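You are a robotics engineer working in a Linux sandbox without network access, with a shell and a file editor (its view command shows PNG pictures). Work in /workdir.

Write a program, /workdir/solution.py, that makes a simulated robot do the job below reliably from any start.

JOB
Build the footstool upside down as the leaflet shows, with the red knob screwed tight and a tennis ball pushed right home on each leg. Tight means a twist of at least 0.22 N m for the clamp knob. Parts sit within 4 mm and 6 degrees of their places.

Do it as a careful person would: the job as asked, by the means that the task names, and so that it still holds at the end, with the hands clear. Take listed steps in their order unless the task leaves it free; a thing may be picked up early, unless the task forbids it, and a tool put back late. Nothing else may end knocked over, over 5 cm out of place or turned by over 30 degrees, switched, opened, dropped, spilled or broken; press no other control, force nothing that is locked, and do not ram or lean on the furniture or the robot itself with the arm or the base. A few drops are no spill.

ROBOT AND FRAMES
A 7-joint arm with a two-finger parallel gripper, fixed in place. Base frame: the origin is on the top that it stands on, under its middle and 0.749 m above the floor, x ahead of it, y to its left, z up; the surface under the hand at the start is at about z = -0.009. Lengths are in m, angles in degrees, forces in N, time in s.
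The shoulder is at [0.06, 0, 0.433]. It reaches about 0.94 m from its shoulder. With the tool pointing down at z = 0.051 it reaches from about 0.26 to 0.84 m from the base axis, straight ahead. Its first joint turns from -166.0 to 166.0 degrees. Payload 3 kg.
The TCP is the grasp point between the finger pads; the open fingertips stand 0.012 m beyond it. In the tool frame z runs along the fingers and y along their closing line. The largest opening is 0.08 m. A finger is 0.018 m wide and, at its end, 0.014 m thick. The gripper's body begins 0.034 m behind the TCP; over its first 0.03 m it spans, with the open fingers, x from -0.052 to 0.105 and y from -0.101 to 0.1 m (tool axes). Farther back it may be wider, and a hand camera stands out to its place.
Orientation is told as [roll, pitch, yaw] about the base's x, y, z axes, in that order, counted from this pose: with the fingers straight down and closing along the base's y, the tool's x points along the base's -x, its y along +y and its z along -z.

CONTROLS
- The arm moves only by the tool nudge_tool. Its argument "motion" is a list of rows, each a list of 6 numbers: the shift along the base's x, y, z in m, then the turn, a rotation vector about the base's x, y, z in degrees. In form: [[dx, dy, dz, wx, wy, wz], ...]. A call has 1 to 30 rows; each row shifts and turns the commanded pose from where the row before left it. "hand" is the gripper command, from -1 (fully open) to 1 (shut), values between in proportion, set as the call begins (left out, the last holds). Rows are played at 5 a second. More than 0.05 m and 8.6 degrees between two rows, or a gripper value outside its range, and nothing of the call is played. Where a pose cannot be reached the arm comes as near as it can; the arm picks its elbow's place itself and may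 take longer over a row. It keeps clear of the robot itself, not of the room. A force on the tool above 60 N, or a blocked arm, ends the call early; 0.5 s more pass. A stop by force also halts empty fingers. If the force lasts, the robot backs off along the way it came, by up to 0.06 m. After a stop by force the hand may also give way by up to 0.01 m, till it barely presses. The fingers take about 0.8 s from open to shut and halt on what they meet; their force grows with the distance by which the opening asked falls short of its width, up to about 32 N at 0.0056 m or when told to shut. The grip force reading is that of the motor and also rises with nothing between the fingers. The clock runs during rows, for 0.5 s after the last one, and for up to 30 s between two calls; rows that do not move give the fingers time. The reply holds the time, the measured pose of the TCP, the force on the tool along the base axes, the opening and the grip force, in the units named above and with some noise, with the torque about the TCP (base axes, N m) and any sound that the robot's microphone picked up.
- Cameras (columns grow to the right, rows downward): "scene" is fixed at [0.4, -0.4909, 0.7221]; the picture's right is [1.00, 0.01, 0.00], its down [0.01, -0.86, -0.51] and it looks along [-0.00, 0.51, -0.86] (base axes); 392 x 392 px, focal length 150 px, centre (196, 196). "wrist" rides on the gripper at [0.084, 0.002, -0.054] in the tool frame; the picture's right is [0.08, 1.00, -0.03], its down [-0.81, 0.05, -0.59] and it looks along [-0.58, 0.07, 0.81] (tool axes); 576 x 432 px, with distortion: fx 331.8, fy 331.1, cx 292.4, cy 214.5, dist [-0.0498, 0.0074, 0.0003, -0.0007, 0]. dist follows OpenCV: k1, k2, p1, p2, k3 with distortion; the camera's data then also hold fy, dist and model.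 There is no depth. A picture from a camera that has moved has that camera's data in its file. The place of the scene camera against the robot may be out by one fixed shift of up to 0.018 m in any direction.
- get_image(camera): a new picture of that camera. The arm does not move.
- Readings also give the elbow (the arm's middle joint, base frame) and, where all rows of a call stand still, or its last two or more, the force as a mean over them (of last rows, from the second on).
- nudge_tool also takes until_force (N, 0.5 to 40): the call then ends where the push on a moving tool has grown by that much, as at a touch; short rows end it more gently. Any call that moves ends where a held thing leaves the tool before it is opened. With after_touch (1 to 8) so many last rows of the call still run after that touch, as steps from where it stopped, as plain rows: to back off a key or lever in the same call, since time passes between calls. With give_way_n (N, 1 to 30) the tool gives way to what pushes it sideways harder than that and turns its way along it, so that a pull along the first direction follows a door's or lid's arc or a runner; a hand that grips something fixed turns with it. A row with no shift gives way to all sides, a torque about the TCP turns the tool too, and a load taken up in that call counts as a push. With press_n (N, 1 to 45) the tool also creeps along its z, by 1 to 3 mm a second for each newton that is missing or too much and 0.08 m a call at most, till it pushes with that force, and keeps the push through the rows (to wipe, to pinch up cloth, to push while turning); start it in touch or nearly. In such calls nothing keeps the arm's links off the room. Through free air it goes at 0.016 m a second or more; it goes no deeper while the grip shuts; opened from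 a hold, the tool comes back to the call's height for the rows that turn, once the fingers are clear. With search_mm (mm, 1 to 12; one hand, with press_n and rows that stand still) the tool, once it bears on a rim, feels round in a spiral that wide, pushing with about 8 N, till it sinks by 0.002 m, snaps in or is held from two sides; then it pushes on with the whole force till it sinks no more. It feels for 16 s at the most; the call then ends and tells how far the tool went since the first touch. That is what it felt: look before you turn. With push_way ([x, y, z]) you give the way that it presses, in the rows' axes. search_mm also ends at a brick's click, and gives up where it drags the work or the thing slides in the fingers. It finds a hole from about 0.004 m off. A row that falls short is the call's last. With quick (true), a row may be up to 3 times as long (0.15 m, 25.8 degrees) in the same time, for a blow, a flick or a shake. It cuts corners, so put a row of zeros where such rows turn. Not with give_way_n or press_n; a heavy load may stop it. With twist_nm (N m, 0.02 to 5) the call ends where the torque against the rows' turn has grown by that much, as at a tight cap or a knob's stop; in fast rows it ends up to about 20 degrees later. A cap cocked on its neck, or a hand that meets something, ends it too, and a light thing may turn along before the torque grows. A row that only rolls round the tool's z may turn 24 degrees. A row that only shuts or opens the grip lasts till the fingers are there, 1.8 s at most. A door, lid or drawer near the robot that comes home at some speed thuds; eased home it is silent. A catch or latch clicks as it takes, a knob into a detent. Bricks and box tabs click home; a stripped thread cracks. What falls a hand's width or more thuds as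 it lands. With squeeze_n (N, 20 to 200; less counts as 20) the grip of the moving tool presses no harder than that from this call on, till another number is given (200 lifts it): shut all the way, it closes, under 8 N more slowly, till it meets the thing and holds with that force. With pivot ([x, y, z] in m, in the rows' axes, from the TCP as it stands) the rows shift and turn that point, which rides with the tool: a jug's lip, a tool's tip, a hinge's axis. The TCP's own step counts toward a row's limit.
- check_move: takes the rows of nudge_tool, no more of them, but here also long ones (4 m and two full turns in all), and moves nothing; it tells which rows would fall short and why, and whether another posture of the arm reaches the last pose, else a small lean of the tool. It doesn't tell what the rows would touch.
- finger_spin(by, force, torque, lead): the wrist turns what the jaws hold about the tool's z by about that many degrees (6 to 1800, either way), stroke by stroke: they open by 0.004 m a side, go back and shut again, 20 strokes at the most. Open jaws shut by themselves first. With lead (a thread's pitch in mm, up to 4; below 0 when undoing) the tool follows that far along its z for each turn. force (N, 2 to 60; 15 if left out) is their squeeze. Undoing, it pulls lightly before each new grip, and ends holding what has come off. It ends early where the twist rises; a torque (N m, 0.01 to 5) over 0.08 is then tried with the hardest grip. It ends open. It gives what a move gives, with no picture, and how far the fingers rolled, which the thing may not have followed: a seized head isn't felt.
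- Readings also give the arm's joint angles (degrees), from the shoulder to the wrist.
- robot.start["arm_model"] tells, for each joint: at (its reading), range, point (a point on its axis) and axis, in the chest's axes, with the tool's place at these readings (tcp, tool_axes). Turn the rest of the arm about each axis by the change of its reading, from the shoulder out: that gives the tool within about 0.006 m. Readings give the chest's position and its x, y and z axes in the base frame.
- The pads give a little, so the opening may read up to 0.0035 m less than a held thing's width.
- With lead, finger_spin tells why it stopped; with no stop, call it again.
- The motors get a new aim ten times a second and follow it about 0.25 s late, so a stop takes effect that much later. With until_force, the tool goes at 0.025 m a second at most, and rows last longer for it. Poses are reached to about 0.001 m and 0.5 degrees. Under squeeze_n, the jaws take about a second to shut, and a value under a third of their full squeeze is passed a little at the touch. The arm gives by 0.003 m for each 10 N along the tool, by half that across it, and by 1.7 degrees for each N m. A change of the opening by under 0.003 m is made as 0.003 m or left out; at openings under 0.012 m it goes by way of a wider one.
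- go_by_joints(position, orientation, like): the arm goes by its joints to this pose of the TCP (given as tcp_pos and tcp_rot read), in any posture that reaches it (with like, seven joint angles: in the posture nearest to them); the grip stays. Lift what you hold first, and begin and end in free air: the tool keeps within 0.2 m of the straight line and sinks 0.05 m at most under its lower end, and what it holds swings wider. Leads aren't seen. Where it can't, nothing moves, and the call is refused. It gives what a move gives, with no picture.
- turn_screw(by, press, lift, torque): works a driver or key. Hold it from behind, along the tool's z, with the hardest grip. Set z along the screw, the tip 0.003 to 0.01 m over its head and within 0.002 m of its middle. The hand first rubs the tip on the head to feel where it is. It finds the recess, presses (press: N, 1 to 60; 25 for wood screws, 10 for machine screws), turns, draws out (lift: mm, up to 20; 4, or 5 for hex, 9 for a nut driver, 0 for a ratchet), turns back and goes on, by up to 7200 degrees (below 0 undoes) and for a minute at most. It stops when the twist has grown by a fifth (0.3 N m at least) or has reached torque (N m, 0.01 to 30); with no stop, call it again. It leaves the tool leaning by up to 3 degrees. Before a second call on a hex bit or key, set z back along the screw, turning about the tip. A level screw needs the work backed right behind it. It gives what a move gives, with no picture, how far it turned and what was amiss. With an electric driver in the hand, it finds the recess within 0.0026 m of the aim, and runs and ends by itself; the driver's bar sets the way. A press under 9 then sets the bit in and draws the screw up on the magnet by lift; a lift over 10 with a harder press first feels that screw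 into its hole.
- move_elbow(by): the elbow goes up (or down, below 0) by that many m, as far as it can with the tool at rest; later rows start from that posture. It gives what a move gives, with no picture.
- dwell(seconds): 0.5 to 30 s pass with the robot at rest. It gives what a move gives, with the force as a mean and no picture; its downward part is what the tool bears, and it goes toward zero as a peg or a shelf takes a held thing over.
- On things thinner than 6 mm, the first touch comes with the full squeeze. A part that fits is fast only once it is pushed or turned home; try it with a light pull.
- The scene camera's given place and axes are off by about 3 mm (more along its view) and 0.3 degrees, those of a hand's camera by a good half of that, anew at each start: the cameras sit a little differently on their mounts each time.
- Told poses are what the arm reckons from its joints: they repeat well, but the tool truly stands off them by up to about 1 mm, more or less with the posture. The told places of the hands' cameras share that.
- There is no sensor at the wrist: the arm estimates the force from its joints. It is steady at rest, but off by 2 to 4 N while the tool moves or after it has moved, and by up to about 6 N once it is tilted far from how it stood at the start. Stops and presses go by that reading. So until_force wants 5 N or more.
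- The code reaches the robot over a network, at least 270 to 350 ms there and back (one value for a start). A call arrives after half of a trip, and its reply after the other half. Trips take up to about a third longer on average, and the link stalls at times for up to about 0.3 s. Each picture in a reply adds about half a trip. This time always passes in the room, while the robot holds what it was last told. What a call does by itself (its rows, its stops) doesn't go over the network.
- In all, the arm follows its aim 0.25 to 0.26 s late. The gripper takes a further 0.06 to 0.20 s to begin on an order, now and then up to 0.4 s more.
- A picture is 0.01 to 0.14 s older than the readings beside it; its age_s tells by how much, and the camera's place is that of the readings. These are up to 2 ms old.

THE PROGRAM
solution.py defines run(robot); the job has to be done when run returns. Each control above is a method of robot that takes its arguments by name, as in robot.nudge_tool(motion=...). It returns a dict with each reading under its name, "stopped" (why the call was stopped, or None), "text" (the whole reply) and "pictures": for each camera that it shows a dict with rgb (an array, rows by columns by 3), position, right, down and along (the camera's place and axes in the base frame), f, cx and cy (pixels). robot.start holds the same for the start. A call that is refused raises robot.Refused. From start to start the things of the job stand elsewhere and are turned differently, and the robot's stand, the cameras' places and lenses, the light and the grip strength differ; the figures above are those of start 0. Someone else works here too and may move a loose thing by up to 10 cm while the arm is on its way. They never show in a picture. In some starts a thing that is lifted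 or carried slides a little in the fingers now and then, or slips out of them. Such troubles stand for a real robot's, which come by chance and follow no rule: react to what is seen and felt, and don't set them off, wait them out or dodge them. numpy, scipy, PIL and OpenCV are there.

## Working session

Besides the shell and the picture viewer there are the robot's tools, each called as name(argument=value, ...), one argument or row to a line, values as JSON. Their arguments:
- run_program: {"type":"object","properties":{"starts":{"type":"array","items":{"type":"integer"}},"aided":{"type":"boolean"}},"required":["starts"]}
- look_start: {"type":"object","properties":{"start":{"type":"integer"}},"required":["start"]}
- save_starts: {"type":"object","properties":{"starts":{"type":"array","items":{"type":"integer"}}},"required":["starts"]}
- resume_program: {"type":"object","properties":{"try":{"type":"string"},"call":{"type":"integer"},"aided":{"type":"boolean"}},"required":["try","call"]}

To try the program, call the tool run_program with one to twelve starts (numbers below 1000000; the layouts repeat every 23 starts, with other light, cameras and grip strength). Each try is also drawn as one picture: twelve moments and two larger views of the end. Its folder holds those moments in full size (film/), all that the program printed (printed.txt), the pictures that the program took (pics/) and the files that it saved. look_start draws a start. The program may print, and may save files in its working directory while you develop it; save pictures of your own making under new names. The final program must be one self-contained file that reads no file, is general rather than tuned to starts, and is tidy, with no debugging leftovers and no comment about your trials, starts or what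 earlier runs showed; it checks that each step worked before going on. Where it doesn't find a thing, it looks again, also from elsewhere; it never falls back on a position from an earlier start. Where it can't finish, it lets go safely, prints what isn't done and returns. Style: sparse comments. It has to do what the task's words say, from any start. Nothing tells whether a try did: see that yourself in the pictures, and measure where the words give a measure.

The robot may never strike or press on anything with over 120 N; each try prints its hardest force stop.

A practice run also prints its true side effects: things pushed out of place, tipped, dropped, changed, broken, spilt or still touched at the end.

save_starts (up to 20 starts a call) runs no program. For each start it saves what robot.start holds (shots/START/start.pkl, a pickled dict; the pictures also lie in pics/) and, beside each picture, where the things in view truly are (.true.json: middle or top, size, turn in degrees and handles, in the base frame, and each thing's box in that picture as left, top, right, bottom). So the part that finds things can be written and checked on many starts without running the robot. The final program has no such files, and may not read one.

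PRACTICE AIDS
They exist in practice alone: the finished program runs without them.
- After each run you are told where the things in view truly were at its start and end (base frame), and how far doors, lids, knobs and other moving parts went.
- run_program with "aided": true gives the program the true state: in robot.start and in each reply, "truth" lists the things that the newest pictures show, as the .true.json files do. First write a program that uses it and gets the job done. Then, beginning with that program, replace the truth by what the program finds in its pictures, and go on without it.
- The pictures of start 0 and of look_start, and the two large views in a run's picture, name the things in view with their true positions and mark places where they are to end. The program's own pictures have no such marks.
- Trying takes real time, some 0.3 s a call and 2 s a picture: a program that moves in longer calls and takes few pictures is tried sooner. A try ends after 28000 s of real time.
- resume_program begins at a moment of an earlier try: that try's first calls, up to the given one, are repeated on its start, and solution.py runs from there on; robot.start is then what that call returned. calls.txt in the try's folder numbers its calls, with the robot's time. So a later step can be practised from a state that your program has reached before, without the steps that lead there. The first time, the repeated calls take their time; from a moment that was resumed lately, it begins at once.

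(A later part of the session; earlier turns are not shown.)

```bash
cd /workdir/dev && head -c 29000 src/6_job.py
```

```text
# ---------------------------------------------------------------- the job

STEPS = [('leg', i) for i in range(4)] + [('brace', 0), ('knob', 0)] + [('ball', i) for i in range(4)]
LEG_TOP = SOCKET_FLOOR + LEG_LENGTH
HOME = {'leg': SOCKET_FLOOR, 'brace': 0.105, 'knob': 0.12, 'ball': LEG_TOP - 0.024}
ENTRY = {'leg': SOCKET_RIM, 'brace': LEG_TOP, 'knob': ROD_TOP, 'ball': LEG_TOP + BALL_MIDDLE}
GRIP_HEIGHT = {'leg': 0.133, 'brace': 0.014, 'knob': 0.02, 'ball': 0.002}
GRIP_WIDTH = {'leg': 0.018, 'brace': 0.04, 'knob': 0.031, 'ball': 0.06}
RELEASE = dict(HOME, knob=0.127, ball=LEG_TOP - 0.012)
HOVER = 0.03
SLACK = {'leg': 0.01, 'brace': 0.005, 'knob': 0.0028, 'ball': 0.02}
OPENING = {'leg': 0.05, 'brace': 0.062, 'knob': 0.05, 'ball': WIDE}


def between_pads(thing):
    """Shutting fingers centre a part and set it square to their closing line."""
    grip, rot = thing.place(UP * GRIP_HEIGHT[thing.kind]), swing(thing.axis, unit(thing.axis * [1, 0, 1]))
    return thing.moved(rot, grip * [1, 0, 1] - rot @ grip)


class Job:
    def __init__(self, robot):
        self.arm = Arm(robot)
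        self.seat = self.leaflet = None
        self.loose = []
        self.done = []
        self.pegs = []  # empty ones, by which the tray can be drawn nearer
        self.misses = []  # place and closing line of grips that came to nothing
        self.held = None  # in the tool frame

    # ---- what is where

    @property
    def table(self):
        return self.seat.p[2]

    def goal(self, kind, index, height=None):
        spot = SOCKETS[index] * (kind in ('leg', 'ball'))
        return replace(self.seat, kind=kind, p=self.seat.place(spot + UP * (HOME[kind] if height is None else height)))

    def fixtures(self):
        return [t for t in (self.seat, self.leaflet) if t] + [self.goal(*step) for step in self.done]

    def missing(self, kind):
        return sum(step[0] == kind and step not in self.done for step in STEPS)

    def obstacles(self, floor=0.0, but=None):
        floor = self.table + floor if self.leaflet else LEAFLET[2] + 0.02
        things = [t for t in self.fixtures() + self.loose if t is not but]
        return STAND + [lambda p: p[..., 2] - floor] + [d for t in things for d in solids(t)]

    def in_hand(self):
        return self.held.moved(self.arm.tool, self.arm.tcp)

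    def check_grip(self):
        if self.held and self.arm.gap < 0.55 * GRIP_WIDTH[self.held.kind]:
            lost, self.held = self.in_hand(), None
            self.loose.insert(0, replace(lost, p=at_height(lost.p, self.table)))
            raise Setback(f'the {lost.kind} slipped out of the fingers')

    def travel(self, q):
        for stop in route(self.arm.q, q, hand_shape(self.arm.gap, self.held), self.obstacles(0.015)):
            stopped = self.arm.glide(stop) if self.held else self.arm.go(stop)
            self.check_grip()
            if stopped:
                raise Setback(f'the arm was {stopped}')

    # ---- looking

    def look(self, point, distance=0.3, earlier=()):
        """A view of the point along a free line of sight, at an angle to the earlier views."""
        yaws, pitches = combinations(np.arange(0, 360, 15), np.arange(-40, 51, 10))
        tools = attitude(yaws, pitches)
        sights = tools @ self.arm.sight
        places = point - distance * sights - tools @ self.arm.camera
        shape = hand_shape(self.arm.gap, self.held)
        cost, q = postures(places[:, None], tools, shape, self.obstacles(), self.arm.q, room=0.015)
        cost += np.abs(pitches) / 10 + np.abs(between(sights, -UP) - 30) / 10
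        cost += 300 * np.maximum(self.table + 0.2 - places[:, 2], 0)
        for view in earlier:
            cost += np.maximum(42 - between(sights, unit(point - view.eye)), 0) / 2
        lines = point - sights[:, None] * np.linspace(0.04, distance, 14)[:, None]
        for obstacle in self.obstacles(-1):
            if obstacle(point) > 0.02:
                cost += 5 * (obstacle(lines).min(1) < 0.02)
        if not np.isfinite(cost.min()):
            raise Setback('there is no place to look from')
        self.travel(q[cost.argmin()])
        return self.arm.view()

    def look_round(self, point, distance=0.3, count=2):
        views = []
        for _ in range(count):
            views.append(self.look(point, distance, views))
        return views

    def sweep(self, offset=0):
        """Pictures of everything within reach, from high above."""
        views = []
        for azimuth in np.linspace(-100, 100, 6)[::1 if self.arm.q[0] < 0 else -1] - offset:
            for q in ([azimuth, -28, 0, 122, 0, 100, 0], [azimuth * 0.85, -15, 0, 115, 0, 115, 0]):
                self.travel(np.array(q, float))
                views.append(self.arm.view())
        return views

    def take_stock(self, views, centre, radius, kinds=('leg', 'brace', 'knob', 'ball')):
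        """Brings the list of loose parts up to date and returns those that the views show."""
        seen = []
        for kind in filter(self.missing, kinds):
            found = detect(kind, views, centre, radius, self.table, self.seat.scale, self.fixtures())[:self.missing(kind)]
            unseen = [t for t in self.loose if t.kind == kind and all(apart(t.middle, f.middle) > 0.02 for f in found)]
            unseen.sort(key=lambda t: -apart(t.p, centre))
            self.loose = [t for t in self.loose if t.kind != kind] + (found + unseen)[:self.missing(kind)]
            seen += found
        return seen

    def calibrate(self, seat, views, height=0.01):
        self.arm.mount[:] = 0
        return fit(seat, views, leeway(height=height, yaw=5, scale=0.03), reach=0.01, calibrate=True)

    def survey(self):
        self.arm.move(at_height(self.arm.tcp, max(self.arm.tcp[2], 0.43)), step=0.04)
        views = []
        for offset in (0, 20):
            views += self.sweep(offset)
            guesses = candidates('seat', views, SHOULDER + [0.2, 0, 0], 0.9, 0.0, 1.0)[:4]
            seat = max((self.calibrate(guess, views) for guess in guesses), key=lambda t: t.support, default=None)
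            if seat and seat.support > SURE['seat']:
                break
        else:
            raise Setback('the seat is nowhere to be seen')
        self.seat = self.calibrate(seat, views)
        balls = [t.p for t in self.take_stock(views, self.seat.p, 0.55, ('leg', 'ball')) if t.kind == 'ball']
        if not balls:
            raise Setback('the balls are nowhere to be seen')
        views += self.look_round(np.median(balls, 0), 0.65)
        self.leaflet = find_leaflet(views, self.seat, np.median(balls, 0))
        self.gauge(views)
        self.take_stock(views, self.seat.p, 0.55)

    def above(self, point, rise):
        """Takes the empty hand, as upright as it gets, to a place from where it can sink to the point."""
        yaws, pitches = combinations(np.arange(0, 360, 15), np.array([0, 5, -5, 10, -10, 20, -20, 30, 40]))
        tools = self.seat.rot @ attitude(yaws, pitches)
        ways = np.tile([point + rise * UP, point], (len(tools), 1, 1))
        cost, q = postures(ways, tools, hand_shape(self.arm.gap), self.obstacles(), self.arm.q)
        cost += np.abs(pitches)
        if not np.isfinite(cost.min()):
            raise Setback('the hand cannot get above the work')
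        self.travel(q[cost.argmin()])
        self.arm.settle(ways[0, 0], tools[cost.argmin()])

    def gauge(self, views):
        """Measures the seat, and with it the camera's mount: pictures with the wrist turned, and a touch on the rod."""
        arm = self.arm
        self.above(self.seat.place(UP * (ROD_TOP + 0.03)), 0.04)
        upright, close = arm.q.copy(), []
        for roll in (100, -45, -190):
            q = np.append(upright[:6], roll)
            if clearance(q, hand_shape(WIDE), self.obstacles()) > 0.01:
                self.travel(q)
                close.append(arm.view())
        self.seat = self.calibrate(self.seat, views + close)

    def track_seat(self, view):
        """Follows the seat in a new picture and tells whether that shows it."""
        screens = self.fixtures() + [self.in_hand()] if self.held else self.fixtures()
        for yaw in (0, -5, -10, -15, 5, -20, -25):
            seat = fit(replace(self.seat, rot=self.seat.rot @ turn(2, yaw)), [view], leeway(0.003, yaw=2), screens)
            if seat.support > 0.7 and len(view.outline(seat, screens)[0]) > 30:
                self.seat = seat
                return True
        return False

    def find_seat(self):
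        """Looks for the seat round its last place; its sockets keep their numbers."""
        views = []
        for distance in (0.4, 0.45, 0.55, 0.6):
            views.append(self.look(self.seat.middle, distance, views))
            fits = []
            for guess in [self.seat] + candidates('seat', views, self.seat.p, 0.2, self.table, self.seat.scale)[:3]:
                guess = replace(guess, rot=guess.rot @ turn(2, -90 * np.round(heading(guess.rot[:, 0] @ self.seat.rot) / 90)))
                rot = guess.rot @ self.seat.rot.T
                built = [self.goal(*step).moved(rot, guess.p - rot @ self.seat.p) for step in self.done]
                fits.append(fit(guess, views, leeway(yaw=5), built, reach=0.008))
            seat = max(fits, key=lambda t: t.support)
            if len(views) > 1 and seat.support > 0.55:
                self.seat = seat
                return
        raise Setback('the seat is not to be seen')

    def check_seat(self):
        if not self.track_seat(self.arm.view()):
            self.find_seat()

    def find(self, kind):
        """A loose part of that kind as it stands now, and the views that show it."""
        if not any(t.kind == kind for t in self.loose):
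            self.take_stock(self.sweep(), self.seat.p, 0.7)
        last = min((t for t in self.loose if t.kind == kind), default=None,
                   key=lambda t: apart(t.p, SHOULDER) + sum(apart(t.middle, p) < 0.01 for p, _ in self.misses))
        if not last:
            raise Setback(f'no {kind} is to be seen')
        for distance, count, radius in ((0.3, 2, 0.14), (0.45, 3, 0.25)):
            views = self.look_round(last.middle, distance, count)
            found = [t for t in self.take_stock(views, last.middle, radius + 0.09 * (kind == 'brace')) if t.kind == kind]
            if found:
                return min(found, key=lambda t: apart(t.middle, last.middle)), views
        self.loose = [t for t in self.loose if t is not last]
        raise Setback(f'the {kind} is no longer there')

    # ---- taking a part

    def plan_placing(self, held, index):
        """Cost and posture for holding a part above its entry, from where it can sink to its place."""
        kind = held.kind
        goal = self.goal(kind, index, 0.0)
        tools = goal.rot @ turn(2, np.arange(0, 360, 90 if kind == 'brace' else 10)) @ held.rot.T
        heights = np.linspace(ENTRY[kind] + HOVER, RELEASE[kind], 3)
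        ways = goal.place(np.outer(heights, UP)) - (tools @ held.p)[:, None]
        cost, q = postures(ways, tools, hand_shape(OPENING[kind]), self.obstacles(-0.02), self.arm.q)
        return cost.min(), q[cost.argmin()]

    def plan_grip(self, thing, index):
        """Posture before the approach, tool axes and grip point (in the part's frame) of the best grip."""
        kind = thing.kind
        frame = thing.rot if kind == 'brace' else turn(2, heading(thing.p - SHOULDER))
        yaws, pitches = combinations(np.arange(0, 360, 90 if kind == 'brace' else 15), np.arange(-50, 51, 10))
        tools = frame @ attitude(yaws, pitches)
        back = tools[:, :, 2] * (0.08 if kind == 'ball' else 0.06)
        for short in (0, 0.005, 0.009):
            tcp = thing.place(UP * GRIP_HEIGHT[kind]) + short * unit(SHOULDER - thing.p)
            ways = tcp + np.stack([-back, -back / 2, 0 * back, 0 * back + 0.06 * UP], 1)
            cost, q = postures(ways, tools, hand_shape(OPENING[kind]), self.obstacles(-0.015, thing), self.arm.q)
            cost += np.maximum(pitches / 3, -pitches) + sum(8 * (tools[:, :, 1] @ y) ** 2 for p, y in self.misses if apart(p, thing.middle) < 0.01)
            judged = set()
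            while np.isfinite(cost.min()):
                i = cost.argmin()
                if pitches[i] in judged:
                    return q[i], tools[i], (tcp - thing.p) @ thing.rot / thing.scale
                judged.add(pitches[i])
                cost[pitches == pitches[i]] += self.plan_placing(thing.moved(tools[i].T, -tcp @ tools[i]), index)[0]
        self.misses.append((thing.middle, UP))
        pegs = [p for p in self.pegs if apart(p, thing.p) < 0.16 and apart(thing.p, SHOULDER) > 0.8]
        if any(self.drag(peg, -0.025 * outward(thing.p)) for peg in pegs):
            self.pegs = []
        raise Setback(f'the {kind} cannot be gripped where it is')

    def drag(self, grip, shift):
        """Slides what it finds at that grip point over the table."""
        arm = self.arm
        self.above(grip, 0.08)
        arm.open(0.055)
        arm.move(grip, step=0.005, until_force=8)
        arm.shut()
        caught = arm.gap > 0.008
        if caught:
            arm.move(arm.tcp + shift, step=0.003)
        arm.open(0.055)
        arm.rise(0.08)
        return caught

    def make_room(self):
        """Slides the seat a little outward if the arm cannot stand upright over its middle."""
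        shift = min(0.325 - apart(self.seat.p, SHOULDER), 0.04) * outward(self.seat.p)
        if dot(shift, outward(self.seat.p)) > 0.01:
            socket = max(self.seat.place(SOCKETS + UP * (SOCKET_RIM - 0.01)), key=lambda p: apart(p, SHOULDER))
            if self.drag(socket, shift):
                self.seat = replace(self.seat, p=self.seat.p + shift)
            self.find_seat()

    def fetch(self, kind, index):
        arm = self.arm
        arm.open(WIDE)
        thing, views = self.find(kind)
        q, tool, spot = self.plan_grip(thing, index)
        self.misses.append((thing.middle, tool[:, 1]))
        self.travel(q)
        others = [t for t in self.fixtures() + self.loose if t is not thing]
        freedom = leeway(0.005, 0.002, lean=1.5 * (kind == 'leg'), yaw=3 * (kind == 'brace'))
        views.append(arm.view())
        fine = fit(thing, views, freedom, others)
        if fit(fine, views[-1:], leeway(0.0005), others, reach=0).support < 0.45:
            raise Setback(f'the {kind} has been moved')
        tcp = fine.place(spot)
        tool = fine.rot @ thing.rot.T @ tool if kind == 'brace' else tool
        arm.open(OPENING[kind])
        arm.settle(tcp - tool[:, 2] * dot(tcp - arm.tcp, tool[:, 2]), tool)
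        if arm.move(tcp, tool, step=0.005, until_force=8) and norm(arm.tcp - tcp) > 0.004:
            raise Setback(f'something is in the way of the fingers at the {kind}')
        arm.settle(tcp, tool)
        arm.shut(20 if kind == 'ball' else 200)
        if abs(arm.gap - GRIP_WIDTH[kind] * thing.scale) > 0.004:
            raise Setback(f'the fingers missed the {kind}')
        self.loose.remove(thing)
        self.misses.pop()
        self.pegs += [at_height(thing.p, self.table + TRAY_FLOOR + FINGERTIP + 0.003)] * (kind == 'ball')
        self.held = between_pads(fine.moved(arm.tool.T, -arm.tcp @ arm.tool))
        arm.rise(0.065, step=0.01)
        self.check_grip()
        self.measure_held(arm.view())

    def measure_held(self, view):
        thing = self.in_hand()
        seen = fit(thing, [view], leeway(0.003, 0.003, lean=3 * (thing.kind != 'ball'), yaw=2 * (thing.kind == 'brace')))
        if False:
            self.held = seen.moved(view.tool.T, -view.tcp @ view.tool)

    # ---- fitting a part

    def bring(self, index):
        for trusting in (False, True):
            cost, q = self.plan_placing(self.held, index)
            if not np.isfinite(cost):
                raise Setback(f'the {self.held.kind} cannot be brought to its place')
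            self.travel(q)
            view = self.arm.view()
            self.measure_held(view)
            if self.track_seat(view) or trusting:
                return
            self.find_seat()

    def line_up(self, index, offset):
        """Holds the part upright just above its entry, shifted across and along the closing line."""
        arm, thing = self.arm, self.in_hand()
        goal = self.goal(thing.kind, index, ENTRY[thing.kind] + 0.012)
        tool = swing(thing.axis, UP) @ arm.tool
        if thing.kind == 'brace':
            tool = turn(2, 45 - (heading(thing.rot[:, 0] @ goal.rot) + 45) % 90) @ tool
        tcp = goal.p - tool @ self.held.p + np.dot(offset, [np.cross(tool[:, 1], UP), tool[:, 1]])
        if tcp[2] > arm.tcp[2]:
            arm.rise(tcp[2] - arm.tcp[2] + 0.003, step=0.01)
        arm.settle(tcp, tool)
        self.check_grip()

    def sink(self, index):
        """Lowers the part as far as it goes and tells whether that is far enough."""
        arm, kind = self.arm, self.held.kind

        def short():
            self.check_grip()
            return self.in_hand().p[2] - self.goal(kind, index, RELEASE[kind]).p[2]

        for _ in range(5):
            before = short()
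            arm.rise(-before - 0.004, step=0.0025, until_force=8)
            if short() > SLACK[kind]:
                arm.press(12)
            if not SLACK[kind] < short() < before - 0.002:
                break
        return short() <= SLACK[kind]

    def let_go(self):
        self.arm.open(OPENING[self.held.kind])
        self.held = None

    def insert(self, kind, index):
        arm = self.arm
        if not self.held:
            self.fetch(kind, index)
        self.bring(index)
        for offset in 0.003 * np.array([[0, 0], [1, 0], [-1, 0], [0, 1], [0, -1], [2, 0], [-2, 0]]):
            self.line_up(index, offset)
            if self.sink(index):
                break
        else:
            raise Setback(f'the {kind} did not go in')
        self.let_go()
        self.done.append((kind, index))
        if kind == 'knob':
            self.screw_knob()
        arm.move(at_height(arm.tcp, self.table + 0.245))
        self.track_seat(arm.view())
        if kind == 'ball':
            self.press_ball(index)

    def screw_knob(self):
        """Runs the knob down by its top, where the hand can turn above the legs, then tightens it in a full grip."""
        arm = self.arm
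        for least in (0.45, 0.35, 0.25):
            spot = self.seat.place(UP * LEG_TOP) - UP * (PALM - 0.003)
            for _ in range(6):
                arm.settle(spot, swing(arm.tool[:, 2], -UP) @ arm.tool)
                if arm.call('finger_spin', arm.aim, by=540, force=20, torque=0.2, lead=0.1):
                    break
            arm.rise(0.07)
            self.check_seat()
            if self.tighten(least):
                return
        raise Setback('the knob does not get tight')

    def tighten(self, least):
        """Short strokes between the legs, pressing down so that the seat stays, till the twist reaches `least`."""
        arm = self.arm
        grip = UP * (HOME['knob'] + GRIP_HEIGHT['knob'])
        grips = attitude(np.arange(4) * 90 + 8, np.zeros(4))
        ways = np.tile(self.seat.place([grip + 0.06 * UP, grip]), (4, 1, 1))
        cost, q = postures(ways, self.seat.rot @ grips, hand_shape(arm.gap), self.obstacles(), arm.q, room=-0.01)
        best = np.argmin(cost + 100 * (q[:, 6] > LIMITS[6, 1] - 25))
        self.travel(q[best])
        for _ in range(7):
            arm.settle(self.seat.place(grip), self.seat.rot @ grips[best])
            arm.shut()
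            twists = []
            for _ in range(8):
                arm.call('nudge_tool', arm.aim, motion=[[0, 0, 0, 0, 0, -2]], press_n=8)
                twists.append(arm.reply['wrist_torque'][2])
            arm.open(OPENING['knob'])
            twist = np.mean(twists[2:]) - arm.reply['wrist_torque'][2]
            self.track_seat(arm.view())
            self.twist = twist
            if twist > least:
                return True
        return False

    def press_ball(self, index):
        arm = self.arm
        top = self.goal('ball', index).place(UP * BALL_RADIUS)
        arm.shut()
        if between(arm.tool[:, 2], -UP) > 5:
            self.above(top + FINGERTIP * UP, 0.05)
        corner = np.array([np.clip(-0.05 * arm.tool[2, 0], -0.008, 0.008), 0, FINGERTIP])
        tcp = top - arm.tool @ corner
        arm.settle(at_height(tcp, arm.tcp[2]), arm.tool)
        arm.move(tcp - 0.004 * UP, step=0.004, until_force=8)
        arm.press(45, 12)
        arm.rise(0.06)
        self.track_seat(arm.view())

    def back_off(self):
        if not self.held and self.arm.gap < 0.05:
            self.arm.open(0.05)
        self.arm.rise(0.05)

    def build(self):
        self.survey()
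        if not self.done:
            self.make_room()
        for step in STEPS:
            for _ in range(4):
                try:
                    self.insert(*step)
                except Setback as setback:
                    print(f'{step[0]}: {setback}')
                    self.back_off()
                if step in self.done:
                    break
            else:
                return


def run(robot):
    Job(robot).build()
```

```bash
cd /workdir/dev && cat mk.py debug.py lib.py sm.sh lg.sh sh.py kn.py; ls; ls ../runs | wc -l; du -sh ../runs; nproc; free -g
```

```text
import lib,sys
s=open('/workdir/dev/built.py').read()
if 'final' not in sys.argv:
    res=next((a for a in sys.argv[1:] if ':' in a),None)
    s+=f'''

def run(robot):
    import sys; sys.path.insert(0,'/workdir/dev'); import debug
    class M: pass
    m=M(); m.__dict__=globals()
    debug.wrap(m,robot,globals().get('main'),{res!r})
'''
    for f in sys.argv[1:]:
        if ':' not in f: s+=open(f).read()
open('/workdir/solution.py','w').write(s)
"""dev only: wraps the built program with logging"""
import pickle,traceback,time,numpy as np
def wrap(B,robot,main=None,resume=None):
    np.set_printoptions(precision=1,suppress=True,linewidth=200)
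    f=open('log.txt','w'); state=dict(truth=robot.start.get('truth',[]),n=0); views=[]
    def log(*a): print(*a,file=f,flush=True)
    def short(v):
        if isinstance(v,list) and v and isinstance(v[0],list): return f'{len(v)}x{np.sum(v,0)*[1e3,1e3,1e3,1,1,1]}'
        return np.round(v,3).tolist()
    class R:
        Refused=robot.Refused; start=robot.start
        def __getattr__(s,name):
            def call(**k):
                r=getattr(robot,name)(**k); state['n']+=1
                if 'truth' in r: state['truth']=r['truth']
                if name!='get_image':
                    ex={a:b for a,b in r.items() if a not in ('t','tcp_pos','tcp_rot','wrist_force','wrist_torque','finger_gap','grasp_force','stopped','text','pictures','truth','joint angles','elbow','chest position','chest axes','arm_model') and 'allow' not in a and 'stopped' not in a and 'mean' not in a and 'stops so' not in a}
                    arg=np.round(k['like']).astype(int) if 'like' in k else ' '.join(f'{a[:5]}={short(b)}' for a,b in k.items() if a!='push_way')
                    log(f"  #{state['n']} {name[:5]}",arg,'->',f"t{r['t']:.0f}",np.array(r['tcp_pos'])*1e3,np.array(r['tcp_rot']),'F',np.array(r['wrist_force']),'Tz',r['wrist_torque'][2],'gap',round(r['finger_gap']*1e3,1),(r['stopped'] or '').replace('the force on the tool ','').replace('stopped in ','').replace('changed by as much as was asked','touch')[:45].split('touch')[0],str(list(ex.values()))[:110] if ex else '')
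                return r
            return call
    def kind(t): return t['name'].split()[-1]
    def true(th):
        T=[t for t in state['truth'] if kind(t)==th.kind]
        if not T: return 'no truth'
        mid=th.place([0,0,.066]) if th.kind=='seat' else th.middle+(th.kind=='ball')*.0013*th.axis
        t=min(T,key=lambda t:np.linalg.norm(t['centre']-mid)); e=(mid-t['centre'])*1e3
        return f"err {e} tool {e@job.arm.tool} tilt {th.tilt:.1f}/{t['tilt']} yaw {B.heading(th.rot[:,0]):.1f}/{t['yaw']}"
    def desc(t): return f"{t.kind} {t.p*1e3} s{t.support:.2f} {true(t)}"
    def hook(cls,name,after=None,before=None):
        old=getattr(cls,name)
        def new(s,*a,**k):
            if before: before(s,*a)
            r=old(s,*a,**k)
            if after: after(s,r,*a)
            return r
        setattr(cls,name,new)
    old=B.View.__init__
    def vinit(s,picture,tcp,tool,gap,mount):
        old(s,picture,tcp,tool,gap,mount); s.n=state['n']; s.i=len(views)
        views.append(dict(n=s.n,args=({k:v for k,v in picture.items() if k!='rgb'},tcp,tool,gap),truth=state['truth'],held=job.held.__dict__.copy() if state.get('job') and job.held else None))
        log(f'  #{s.n} view {s.i}')
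    B.View.__init__=vinit
    stocks=[]
    def stock(s,r,V,c,rad,*a):
        stocks.append(dict(views=[v.i for v in V],centre=c,radius=rad,seat=s.seat.__dict__.copy(),done=list(s.done)))
        for t in r: log(' FOUND',desc(t))
    hook(B.Job,'take_stock',stock)
    hook(B.Job,'calibrate',lambda s,r,*a:log(' CAL',desc(r),f'k {r.scale:.3f}',s.arm.mount*1e3))
    hook(B.Job,'measure_held',lambda s,r,*a:log(' HELD',desc(s.in_hand()),'rel',s.held.p*1e3))
    hook(B.Job,'track_seat',lambda s,r,*a:log(' SEAT',r,desc(s.seat)))
    hook(B.Job,'find_seat',lambda s,r,*a:log(' FINDSEAT',desc(s.seat)))
    hook(B.Job,'sink',lambda s,r,*a:r or log(' STUCK',desc(s.in_hand())))
    def lf(s,*a):
        T=[t for v in views for t in v['truth'] if 'leaflet' in t['name']]
        log(' LEAFLET',s.leaflet.p*1e3,f'{s.leaflet.support:.2f}',T and ((s.leaflet.p-T[0]['centre'])[:2]*1e3,round((B.heading(s.leaflet.rot[:,0])-T[0]['yaw']+180)%360-180)))
    hook(B.Job,'tighten',lambda s,r,*a:log('TIGHT',r,round(s.twist,2)))
    hook(B.Job,'gauge',None,lf)
    hook(B.Job,'let_go',None,lambda s,*a:log(' LETGO',desc(s.in_hand())))
    saves={}
    def pack(v):
        if isinstance(v,B.Thing): return ('T',{k:np.copy(x) if isinstance(x,np.ndarray) else x for k,x in v.__dict__.items()})
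        return [pack(x) for x in v] if isinstance(v,list) else v
    def unpack(v):
        if isinstance(v,tuple) and v[0]=='T': return B.Thing(**v[1])
        return [unpack(x) for x in v] if isinstance(v,list) else v
    def save(): saves[state['n']]=dict({k:pack(v) for k,v in job.__dict__.items() if k not in('arm','log','state','desc')},mount=job.arm.mount.copy())
    hook(B.Job,'insert',None,lambda s,*a:(save(),log('STEP',*a,f"at #{state['n']} cpu {time.process_time():.0f}")))
    def pr(*a): save(); log('PRINT',*a)
    B.print=pr
    job=B.Job(R()); state['job']=1; job.log=log; job.state=state; job.desc=desc
    if resume:
        name,n=resume.split(':'); S=pickle.load(open(f'/workdir/runs/{name}/data.pkl','rb'))['saves']; S=dict(S[max(k for k in S if k<=int(n))]); state['n']=int(n)
        job.arm.mount[:]=S.pop('mount'); job.__dict__.update({k:unpack(v) for k,v in S.items()}); B.Job.survey=lambda s:None
    try: (main or B.Job.build)(job)
    except Exception as e: log(traceback.format_exc()); print('CRASH',repr(e))
    log('END',job.done)
    pickle.dump(dict(saves=saves,views=views,stocks=stocks,mount=job.arm.mount,seat=job.seat and job.seat.__dict__,leaflet=job.leaflet and job.leaflet.__dict__),open('data.pkl','wb'))
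import glob,os
_src=''.join(open(f).read()+'\n\n' for f in sorted(glob.glob('/workdir/dev/src/*.py')))
open('/workdir/dev/built.py','w').write(_src.rstrip()+'\n')
from built import *
from ds import *
np.set_printoptions(precision=2,suppress=True,linewidth=200)
def mkview(d,mount):
    st=d['state']; return View(d['pic'],np.array(st['tcp_pos']),Rotation.from_euler('xyz',st['tcp_rot'],degrees=True).as_matrix()@DOWN,st['finger_gap'],mount)
def truethings(T):
    k=[t for t in T if 'seat' in t['name']]; k=k[0]['size'][0]/.26 if k else 1
    out=[]
    for t in T:
        n=t['name'].split()[-1]
        if n=='tray': continue
        p=np.array([*t['centre'][:2],t['foot_top_z'][0]])
        if n=='ball': p[2]=t['foot_top_z'][1]-BALL_RADIUS*k
        out.append(Thing(n,p,turn(2,t['yaw']),k if n!='leaflet' else t['size'][0]/.405))
    return out
def overlay(v,things,others=(),s=3,crop=True,size=None):
    im=cv2.resize(np.clip(v.rgb,0,255).astype('u1')[...,::-1],None,fx=s,fy=s,interpolation=cv2.INTER_CUBIC); U=[]
    for t in things:
        P,N=v.outline(t,[o for o in others if o is not t])
        if not len(P): continue
        uv=v.pixels(P); o=v.edges(t.kind,uv,N,3); U.append(uv)
        for a,b in zip((uv+.5)*s-.5,o): cv2.circle(im,tuple(np.round(a).astype(int)),1,(0,255,0) if abs(b)<1.3 else (255,0,255),-1)
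    if crop and U:
        U=np.vstack(U)*s; c=(U.min(0)+U.max(0))/2; w=int((U.max(0)-U.min(0)).max()+60); im=cv2.getRectSubPix(im,(w,w),tuple(np.round(c)))
    return cv2.resize(im,size,interpolation=cv2.INTER_AREA) if size else im
def sheet(ims,cols,f='/workdir/tmp/a.png'):
    ims=list(ims)
    while len(ims)%cols: ims.append(ims[0]*0)
    cv2.imwrite(f,np.vstack([np.hstack(ims[i:i+cols]) for i in range(0,len(ims),cols)]))
class Run:
    def __init__(s,d):
        s.dir=d if d.startswith('/') else '/workdir/runs/'+d; s.name=s.dir.split('/')[-1]; s.D=pickle.load(open(s.dir+'/data.pkl','rb'))
        s.files=sorted(glob.glob(s.dir+'/pics/*_wrist.png'),key=lambda f:int(f.split('/')[-1].split('_')[0])); s.V=s.D['views']; s.files=s.files[-len(s.V):]; s.seat=Thing(**s.D['seat']); s.k=s.seat.scale
        s.leaflet=s.D['leaflet'] and Thing(**s.D['leaflet'])
    def view(s,i):
        p,*a=s.V[i]['args']; return View(dict(p,rgb=cv2.imread(s.files[i])[...,::-1]),*a,s.D['mount'].copy())
    def truth(s,i,kind=None): return [t for t in s.V[i]['truth'] if kind is None or t['name'].split()[-1]==kind]
    def at(s,n): return min(range(len(s.V)),key=lambda i:abs(s.V[i]['n']-n))
def runs(pat): return [Run(os.path.dirname(f)) for f in sorted(glob.glob(f'/workdir/runs/{pat}/data.pkl'))]
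#!/bin/bash
for d in /workdir/runs/$1_start*; do echo "== $(basename $d) $(grep END $d/log.txt | grep -o '(' | wc -l) done; stuck $(grep -c STUCK $d/log.txt) findseat $(grep -c FINDSEAT $d/log.txt) short $(grep -c 'short by' $d/log.txt)" $(grep TIGHT $d/log.txt); grep -E "PRINT|left the t|passed its limit|blocked|Error|thud|crack" $d/log.txt | sed -E 's/^  (#[0-9]+) .* -> (t[0-9]+ \[[^]]*\]).* gap/ \1 \2/' | cut -c1-130 | uniq -c | sed 's/^ *1 //' | head -${2:-12}; python3 /workdir/dev/held.py $d/log.txt | head -6; done
#!/bin/bash
awk -v a=$2 -v b=$3 '{ if (match($1,/^#[0-9]+/)) n=substr($1,2)+0; if (n>=a && n<=b) print }' /workdir/runs/$1/log.txt | grep -v " view " | sed -E 's/motio=1x\[0. 0. 0. 0. 0. 0.\]//; s/motio=//; s/ squee=200//; s/ Tz [-0-9.]+//; s/err \[[^]]*\] //; s/ +/ /g; s/\[ /[/g; s/ yaw .*//; s/(-?0\. ?){3}\]/]/; s/ t[0-9]+ / /' | cut -c1-${4:-170}
from lib import *
import sys
ims=[]
for a in sys.argv[1:]:
    name,ns=a.split(':'); r=Run(name)
    for n in ns.split(','):
        i=r.at(int(n)); v=r.view(i); h=r.V[i]['held']
        ims.append(overlay(v,[Thing(**h).moved(v.tool,v.tcp)] if h else [],s=1,crop=False,size=(400,300)))
sheet(ims,min(3,len(ims)))
from lib import *
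import sys,re
for name in sys.argv[1:]:
    r=Run(name); print('==',name,'k',round(r.k,3)); tz=[]
    for l in open(r.dir+'/log.txt'):
        if 'finge by' in l: print('spin',l.split('->')[1].split('F [')[0].strip(),l.split('gap')[1].strip()[5:].replace('the twist at the wrist rose to the torque ask','STOP').replace("'fingers rolled': ",'')[:130])
        if 'press=8' in l: tz.append(float(l.split('Tz ')[1].split()[0])); gap=l.split('gap ')[1].strip(); z=l.split('->')[1].split(']')[0].split()[-1]
        elif tz and 'hand=' in l: op=float(l.split('Tz ')[1].split()[0])
        elif tz and 'view' in l:
            i=int(l.split()[-1]); k=r.truth(i,'knob'); s=r.truth(i,'brace')
            print(' stroke',l.split()[0],round(np.mean(tz[2:])-op,2),'sd',round(np.std(tz),2),gap,z,k and (k[0]['yaw'],k[0]['foot_top_z'][0]),s and (s[0]['yaw'],s[0]['foot_top_z'][1])); tz=[]
__pycache__
base.py
built.py
cam.py
collect.py
debug.py
ds.py
held.py
kin.py
kn.py
lg.sh
lib.py
m.py
mk.py
mont.py
mounts.pkl
plan.py
s18.py
seatdet.py
sh.py
sm.sh
src
t1.py
t10.py
t11.py
t2.py
t3.py
t4.py
t5.py
t6.py
t7.py
t8.py
t9.py
tab.py
truths.pkl
x1.py
69
1.3G	../runs
2
               total        used        free      shared  buff/cache   available
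Mem:               3           0           3           0           0           3
Swap:              0           0           0
```

View /workdir/start0/pics/000_scene.png

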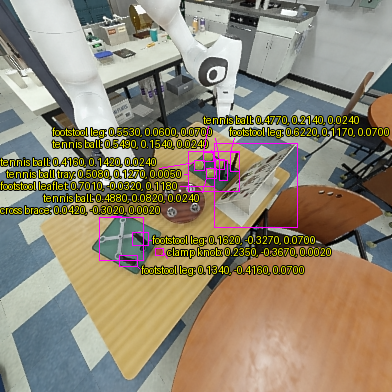

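```bash
cd /workdir/dev && ls ../runs/025_start10 ../runs/025_start10/film; cat held.py; grep -n "view" ../runs/025_start10/log.txt | awk '{printf "%s ", $2}'; echo; ./lg.sh 025_start10 128 232
```

```text
../runs/025_start10:
calls.txt
data.pkl
film
film.png
log.txt
pics
printed.txt
solution.py

../runs/025_start10/film:
00_0s.png
01_45s.png
02_89s.png
03_114s.png
04_165s.png
05_230s.png
06_321s.png
07_446s.png
08_611s.png
09_717s.png
10_842s.png
11_956s.png
import sys,re,numpy as np
last=None
for l in open(sys.argv[1]):
    n=re.match(r'  (#\d+)',l)
    if n: call=n[1]
    m=re.search(r'HELD (\w+) .* s([\d.]+) err .* tool \[(.*?)\] tilt ([\d.]+)/(\d+)',l)
    if not m: continue
    e=np.array(m[3].split(),float)
    if np.linalg.norm(e)>3.2 or abs(float(m[4])-int(m[5]))>1.8:
        if last is None or np.abs(last-e).max()>1.5: print(f' held {call} {m[1]} {e.round().astype(int).tolist()} {float(m[4]):.0f}/{m[5]}')
        last=e
#1 #4 #6 #8 #10 #12 #14 #16 #18 #20 #22 #24 #26 #31 #33 #36 #38 #40 #42 #44 #46 #51 #55 #60 #64 #66 #68 #74 #80 #85 #88 #90 #92 #97 #100 #105 #108 #110 #112 #118 #122 #127 #130 #132 #134 #140 #146 #148 #150 #156 #161 #166 #169 #171 #173 #175 #177 #179 #184 #188 #229 #243 #256 #269 #282 #295 #308 #321 #326 #340 #353 #366 #379 #392 #405 #418 #423 #437 #450 #463 #465 #468 #470 #472 #477 #481 #487 #493 #496 #498 #500 #505 #511 #516 #522 #525 #527 #529 #534 #538 #543 #549 #552 #554 #556 #561 #566 #571 #577 
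 #128 nudge hand=-1.0 -> [376.9 554.7 239.3] [-0.1 -0.1 -115.7] F [-0.4 -0.6 0.6] gap 79.8 
 #129 go_by [88 62 0 53 0 66 -137] -> [84.5 789. 221.2] [0.1 0.2 -135.2] F [0.1 -1.3 0.2] gap 79.8 
 #131 go_by [92 44 0 85 0 51 -13] -> [34.2 716.3 221.7] [0. -0.2 104.9] F [1.3 0.4 0.1] gap 79.8 
 FOUND brace [38.6 767.5 -1.8] s0.99 tool [-0.4 -0.7 0.4] tilt 0.0/0
 FOUND knob [38.3 619.1 -1.3] s0.98 tool [0.2 -1.3 -0.5] tilt 0.0/0
 #133 go_by [92 72 0 55 0 52 20] -> [38.7 767.6 71.8] [-0.1 0.2 71.8] F [0.7 -1.4 1.2] gap 79.8 
 #135 nudge hand=-0.55 -> [38.8 767.6 71.7] [-0.1 0.2 71.8] F [0.7 -1.6 1.1] gap 61.9 
 #136 nudge 1x[0.2 -0.1 -0.3 0. 0. 0.1] -> [38.8 767.6 71.7] [-0.1 0.2 71.8] F [0.7 -1.6 1.1] gap 61.9 
 #137 nudge 12x[0. 0. -59.4 ] until=8 -> [38.6 766.7 12. ] [-0.1 0.2 71.8] F [-1.3 -1.2 1. ] gap 61.9 
 #138 nudge hand=1.0 -> [38.5 766.8 12.2] [-0.1 0.2 71.8] F [-1.3 -1.7 0.9] gap 41.3 
 #139 nudge 7x[0. 0. 65. ] -> [38.7 766.5 76.6] [-0.1 0.2 71.8] F [-0.6 0. -3.5] gap 41.3 
 HELD brace [39. 767.2 62.8] s0.98 tool [-0.5 -0.8 -0.3] tilt 0.1/0
 #141 nudge 14x[155.5 -24.9 164.4 6.9 0.6 -29.6] -> [100.9 769.1 142.9] [1.2 -2.2 60.2] F [0.4 -1.3 -1. ] gap 0.0 row 6: the held thing left the tool; the comm ['thud']
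PRINT brace: the brace slipped out of the fingers
 #142 nudge hand=-0.25 -> [100.7 769.2 143. ] [1.2 -2.2 60.2] F [0.5 -1. -0.9] gap 50.4 
 #143 nudge 3x[0. 0. 50. ] -> [100.7 769. 193. ] [1.2 -2.2 60.2] F [0.7 -1.9 0.8] gap 50.4 
STEP brace 0 at #143 cpu 44
 #144 nudge hand=-1.0 -> [100.7 769.3 193.4] [1.2 -2.2 60.2] F [0.7 -1.7 1. ] gap 80.0 
 #145 go_by [90 48 0 78 0 54 30] -> [61.8 737.3 218.1] [0. -0.1 60. ] F [-0.7 -1.3 -0.2] gap 80.0 
 #147 go_by [83 53 0 70 0 58 -97] -> [149.1 752.1 217.5] [-0.1 0. 179.9] F [-0.8 -1.7 -0.8] gap 80.0 
 FOUND brace [89.1 774.4 5.9] s0.97 tool [1.1 -0.4 -0.3] tilt 0.0/0
 #149 go_by [88 74 0 52 0 54 -66] -> [88.7 774.4 79.7] [-0.1 0.2 153.6] F [0.8 -0.2 0.7] gap 80.0 
 #151 nudge hand=-0.55 -> [88.7 774.3 79.6] [-0.1 0.2 153.7] F [0.5 -0.2 0.8] gap 62.1 
 #152 nudge 1x[-0.3 0.1 -0.2 ] -> [88.8 774.3 79.7] [-0.1 0.2 153.7] F [0.5 -0.3 0.7] gap 62.1 
 #153 nudge 12x[0. 0. -59.9 ] until=8 -> [88.9 774.3 20. ] [-0.1 0.2 153.7] F [-0.3 -1.6 -0.4] gap 62.1 
 #154 nudge hand=1.0 -> [88.8 774.6 20.1] [-0.2 0.1 153.7] F [-0.4 -0.8 0.1] gap 41.3 
 #155 nudge 7x[0. 0. 65. ] -> [88.7 774.4 84.1] [-0.1 0.2 153.7] F [1.1 -0.4 -3.8] gap 41.3 
 HELD brace [88.8 774.4 69.8] s0.97 tool [1. 0.2 0.8] tilt 0.1/0
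 #157 nudge 12x[129.4 -31.1 161.5 7.1 -0.1 -25. ] -> [217.9 743.1 245.9] [-5.3 -4.4 128.6] F [-0.7 -0.3 -1.9] gap 41.1 
 #158 nudge 12x[97.7 -110.4 130.8 7.4 0.8 -25.3] -> [315.6 632.3 376.7] [-7.9 -11.3 103.5] F [0.8 -0.6 -2.5] gap 41.0 
 #159 nudge 10x[-12.6 -31.4 -163.5 -13. 5.2 -0.1] -> [303.6 601.1 213.6] [0. 0.1 102.8] F [-1.1 -1.5 -2.1] gap 41.0 
 #160 go_by [68 33 0 105 0 42 -35] -> [303. 601.3 214.2] [0. 0.1 102.8] F [-0.9 -1. -3.5] gap 41.0 
 HELD brace [303. 601.2 199.9] s0.97 tool [0. -1. -3.3] tilt 0.0/0
 SEAT True seat [303. 601.5 -5.3] s1.00 tool [-0.2 -1.1 -0.9] tilt 0.0/0
 #162 nudge 1x[-0.2 -0.1 -17.8 ] -> [302.9 601. 195.7] [0. 0.1 102.8] F [0.2 -1.7 -2.8] gap 41.0 
 #163 nudge 30x[0. 0. -87. ] until=8 -> [302.8 601.4 115.2] [0. 0.1 102.8] F [-0.5 -1.2 -1.6] gap 41.0 row 30: 
 LETGO brace [302.8 601.3 100.9] s0.97 tool [0.9 -0.6 -3.3] tilt 0.0/0
 #164 nudge hand=-0.55 -> [302.9 601.6 115.5] [0. 0.1 102.8] F [-0.5 -1.5 1. ] gap 62.1 
 #165 nudge 7x[0.1 0.2 124.5 ] -> [302.6 601.1 239.8] [0. 0.1 102.8] F [0.4 -0.4 0.2] gap 62.1 
 SEAT True seat [303. 601.5 -5.3] s1.00 tool [-0.3 -1.1 -0.9] tilt 0.0/0
STEP knob 0 at #166 cpu 48
 #167 nudge hand=-1.0 -> [302.6 601.3 239.7] [0. 0.1 102.8] F [0.4 -0.6 0.1] gap 80.0 
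 #168 go_by [90 22 0 123 0 36 -45] -> [59.1 572.9 225.6] [0.1 0.1 135. ] F [0.7 -0.5 0.7] gap 80.0 
 #170 go_by [89 34 0 102 0 44 -166] -> [67.9 661.2 224.5] [-0.1 -0.2 -104.7] F [-0.6 -1.5 0.9] gap 80.0 
 #172 go_by [85 32 0 83 0 65 -155] -> [117.4 706. 359.5] [-0.1 0. -120.1] F [0. -0.3 -0.4] gap 80.0 
 #174 go_by [88 -2 0 132 0 50 -32] -> [74.3 507.6 359.4] [0.1 0. 119.7] F [-0.1 -1.6 0.4] gap 80.0 
 #176 go_by [102 23 0 98 0 59 102] -> [-76.9 643.9 359.4] [0. 0.2 -0.1] F [0.8 -0.3 -0.5] gap 80.0 
 FOUND knob [35. 627.5 -1.1] s0.86 tool [-1. 0.5 2.2] tilt 0.0/35
 #178 go_by [92 47 0 105 0 28 105] -> [35.4 627.6 79.1] [0. 0.3 -12.6] F [-0.3 -0.5 0.9] gap 80.0 
 #180 nudge hand=-0.25 -> [35. 627.5 78.8] [0. 0.3 -12.6] F [-0.4 -0.4 0.7] gap 49.9 
 #181 nudge 12x[-0.1 -0.2 -59.5 ] until=8 -> [34.9 627. 18.9] [0. 0.3 -12.6] F [0.7 0.1 0.8] gap 49.9 
 #182 nudge hand=1.0 -> [34.8 627. 19.1] [0. 0.3 -12.6] F [0.7 0.2 0.9] gap 33.0 
 #183 nudge 7x[0. 0. 65. ] -> [34.9 627.5 83.8] [-0.1 -0.1 -12.6] F [0.5 -1.1 0.6] gap 33.0 
 HELD knob [35. 627.4 64.1] s0.75 tool [-0.8 0.7 2. ] tilt 0.4/35
 #185 nudge 12x[144.2 35.9 130.2 7.1 -1.5 12. ] -> [178.6 663.4 214.2] [7.1 -0.7 -0.7] F [0.9 -1.2 0.4] gap 33.0 
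 #186 nudge 11x[140.5 -21.8 124.7 5.3 -6.2 10.4] -> [318.8 641.7 338.9] [11.8 -7. 9.6] F [-0.2 0.6 -0.4] gap 33.0 
 #187 nudge 10x[-16.5 -40. -164.6 -12.9 5.3 0. ] -> [303.1 601.6 174.8] [0.1 0.2 10.1] F [2.4 -0.5 0.6] gap 33.0 
 HELD knob [303.1 601.6 155.1] s0.75 tool [-1.2 0.4 1. ] tilt 0.1/35
 SEAT True seat [302.8 601.5 -5.3] s0.95 tool [-0.9 0.3 -0.9] tilt 0.0/0
 #189 nudge 1x[-0.2 -0. -17.8 ] -> [302.8 601.4 156.8] [0.1 0.2 10.1] F [1.2 -0.8 1.5] gap 33.0 
 #190 nudge 9x[0. 0. -20.9 ] until=8 -> [303. 602. 145.1] [0.1 0.2 10.1] F [0.9 -1.3 1.8] gap 33.0 row 8: 
 #191 nudge 8x[0. 0. 0. ] press=12 -> [303.1 602.7 145. ] [0.1 0.1 10.1] F [-0.1 -4.4 12.9] gap 33.0 
 #192 nudge 4x[0. 0. -9.1 ] until=8 -> [303. 602.3 145. ] [0.1 0.2 10.1] F [0.9 -1. 1. ] gap 33.0 row 3: 
 #193 nudge 8x[0. 0. 0. ] press=12 -> [303.1 602.7 145. ] [0.2 0.1 10.1] F [0.5 -3.3 12.5] gap 33.0 
 STUCK knob [303.1 602.8 125.3] s0.75 tool [-1.2 0.5 1.8] tilt 0.3/35
 #194 nudge 2x[0. 0. 14.7 ] -> [302.9 601.5 153.2] [0. 0.2 10.1] F [-0.2 -1.2 -1.1] gap 33.0 
 #195 nudge 1x[2.9 0.5 3.5 -0. 0.1 -0. ] -> [306. 602.5 157.5] [0.1 0.2 10.1] F [0.4 -1.3 0.1] gap 33.0 
 #196 nudge 9x[0. 0. -21.6 ] until=8 -> [305.9 602.5 144.9] [0.1 0.2 10.1] F [0.7 -2.3 1.5] gap 33.0 row 8: 
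 #197 nudge 8x[0. 0. 0. ] press=12 -> [306. 602.9 144.9] [0.2 0.1 10.1] F [0.4 -4. 11.6] gap 33.0 
 #198 nudge 4x[0. 0. -9. ] until=8 -> [305.7 602.5 144.9] [-0.1 0.5 10.1] F [1.2 -0.9 0.8] gap 33.0 row 3: 
 #199 nudge 8x[0. 0. 0. ] press=12 -> [306.4 603.5 145.1] [0.2 0.4 10.1] F [-0.3 -2.8 12.7] gap 33.0 
 STUCK knob [306.3 603.6 125.4] s0.75 tool [-1.4 0.3 1.7] tilt 0.2/35
 #200 nudge 2x[0. 0. 14.6 ] -> [305.5 601.6 153.2] [0.2 0.4 10.1] F [1.1 -1.2 0.6] gap 33.0 
 #201 nudge 1x[-5.6 -0.6 3.5 -0.2 -0.1 0. ] -> [300.2 601.9 156.1] [-0.3 0.1 10.1] F [1.2 -1. -0.3] gap 33.0 
 #202 nudge 9x[0. 0. -20.2 ] until=8 -> [300.5 602. 144.8] [-0.2 0.1 10.1] F [0.8 -1.5 2.1] gap 33.0 row 8: 
 #203 nudge 8x[0. 0. 0. ] press=12 -> [300.5 602.3 144.8] [-0.1 -0.1 10.1] F [0.7 -3.3 11. ] gap 33.0 
 #204 nudge 4x[0. 0. -8.9 ] until=8 -> [300.6 602.7 145.1] [-0.3 0.1 10.1] F [0.9 -1.2 1.1] gap 33.0 row 3: 
 #205 nudge 8x[0. 0. 0. ] press=12 -> [300.6 602.7 145.1] [0. 0. 10.1] F [-0.3 -1.5 10.4] gap 33.0 
 STUCK knob [300.7 602.7 125.4] s0.75 tool [-0.7 0.6 1.7] tilt 0.3/35
 #206 nudge 2x[0. 0. 14.6 ] -> [300.3 601.5 153.8] [-0.4 0.4 10.1] F [1.8 0.1 1. ] gap 33.0 
 #207 nudge 1x[2. 2.9 2.9 0.4 -0. -0. ] -> [302.1 604.4 156.9] [0.3 0.3 10.1] F [0.2 -0.3 0.6] gap 33.0 
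 #208 nudge 9x[0. 0. -21. ] until=8 -> [302.3 604.8 145. ] [0.3 0.3 10.1] F [-0.1 -1. 1. ] gap 33.0 row 8: 
 #209 nudge 8x[0. 0. 0. ] press=12 -> [302.6 605.3 145. ] [0.5 0.2 10.1] F [0.2 -1.4 8.9] gap 33.0 
 #210 nudge 4x[0. 0. -9.1 ] until=8 -> [302.2 604.8 145. ] [0.3 0.3 10.1] F [-0.4 -0.3 1.1] gap 33.0 row 3: 
 #211 nudge 8x[0. 0. 0. ] press=12 -> [302.6 605.3 145. ] [0.4 0.2 10.1] F [-0.7 -3. 11.6] gap 33.0 
 STUCK knob [302.6 605.4 125.3] s0.75 tool [-0.8 1.2 1.8] tilt 0.4/35
 #212 nudge 2x[0. 0. 14.7 ] -> [301.9 603.9 152.8] [0.3 0.3 10.1] F [0.5 -0.6 0.2] gap 33.0 
 #213 nudge 1x[1.5 -5.4 3.9 -0.3 -0.1 -0. ] -> [303.2 598.7 157. ] [-0.1 0. 10.1] F [0.5 -0.7 0.3] gap 33.0 
 #214 nudge 9x[0. 0. -21.1 ] until=8 -> [303.8 598.8 144.7] [-0.1 0. 10.1] F [1. -0.9 1.1] gap 33.0 row 8: 
 #215 nudge 8x[0. 0. 0. ] press=12 -> [304.3 599.5 145. ] [0. -0.1 10.1] F [0.8 -3.6 11.8] gap 33.0 
 #216 nudge 4x[0. 0. -9.1 ] until=8 -> [304.3 598.8 144.6] [-0.1 0. 10.1] F [0.7 -1. -0.2] gap 33.0 row 3: 
 #217 nudge 8x[0. 0. 0. ] press=12 -> [305.7 598.9 143.4] [-0.1 -0.2 10. ] F [2.9 -5.5 10.2] gap 33.0 
 STUCK knob [305.8 598.9 123.7] s0.75 tool [-0.9 0.8 1.4] tilt 0.5/36
 #218 nudge 2x[0. 0. 16.3 ] -> [303.5 598.6 153.4] [-0.1 0. 10.1] F [1.8 -1.6 -0.3] gap 33.0 
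 #219 nudge 1x[5.3 3.9 3.3 0. 0.3 -0.1] -> [308.7 602.9 157.5] [0. 0.7 10.1] F [1.9 -1.5 0.5] gap 33.0 
 #220 nudge 9x[0. 0. -21.6 ] until=8 -> [310. 602.9 143.1] [0. 0.7 10.1] F [1.3 0.3 1. ] gap 33.0 row 9: 
 #221 nudge 8x[0. 0. 0. ] press=12 -> [310.2 603.4 142.7] [0.1 0.7 10.1] F [0.6 -2.4 11.3] gap 33.0 
 #222 nudge 3x[0. 0. -6.8 ] until=8 -> [310.1 603.3 142.9] [0. 0.7 10.1] F [2.6 -0.9 0.8] gap 33.0 row 3: 
 #223 nudge 8x[0. 0. 0. ] press=12 -> [310.4 603.8 142.5] [0.2 0.6 10.1] F [3.4 -1.4 10.2] gap 33.0 
 LETGO knob [310.3 603.8 122.8] s0.75 tool [-1.5 0.6 1.3] tilt 0.4/35
 #224 nudge hand=-0.25 -> [310.2 603.7 142.4] [0.2 0.6 10.1] F [1.5 -0.6 -0.4] gap 49.9 ['thud']
 #225 nudge 1x[-7.3 -1.8 -4.3 0.1 -0.7 -0. ] -> [301.8 600.9 131.8] [0.2 -0.2 10. ] F [-0.5 -0.9 0.9] gap 49.9 
 #226 nudge 1x[1. 0.6 6.8 -0.2 0.2 0.1] -> [302.5 601.8 138.8] [-0.1 0.3 10.1] F [-0.5 -1.7 -0.3] gap 49.9 
 #227 finge by=540 force=20 torqu=0.2 lead=0.1 -> [302.4 601.8 138.6] [-0.1 0.3 10.1] F [-0.6 -1.6 -0.1] gap 0.0 the jaws are shut, and hold nothing [0.0, 0]
 #228 nudge 4x[0. 0. 70. ] -> [302.3 601.8 208.4] [-0.1 0.2 10.1] F [-0.8 -1.9 -0.2] gap 0.0 
 SEAT True seat [303. 601.8 -5.3] s0.99 tool [-0.9 -0.4 -0.9] tilt 0.0/0
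 #230 go_by [68 36 0 104 0 40 47] -> [303.1 601.1 192.6] [0. 0. 20.6] F [1.2 -0.6 1.4] gap 0.0 
 #231 nudge 3x[-0. -0. -59.3 ] -> [303.2 602.1 136.8] [0.1 0. 20.5] F [0. -3. 8.5] gap 0.0 
 #232 nudge 1x[-0.2 -0.3 -3.8 -0.1 -0. 0.2] -> [303.1 602.1 136.8] [0.2 -0.2 20.9] F [-1. -6.3 16.4] gap 0.0 
```

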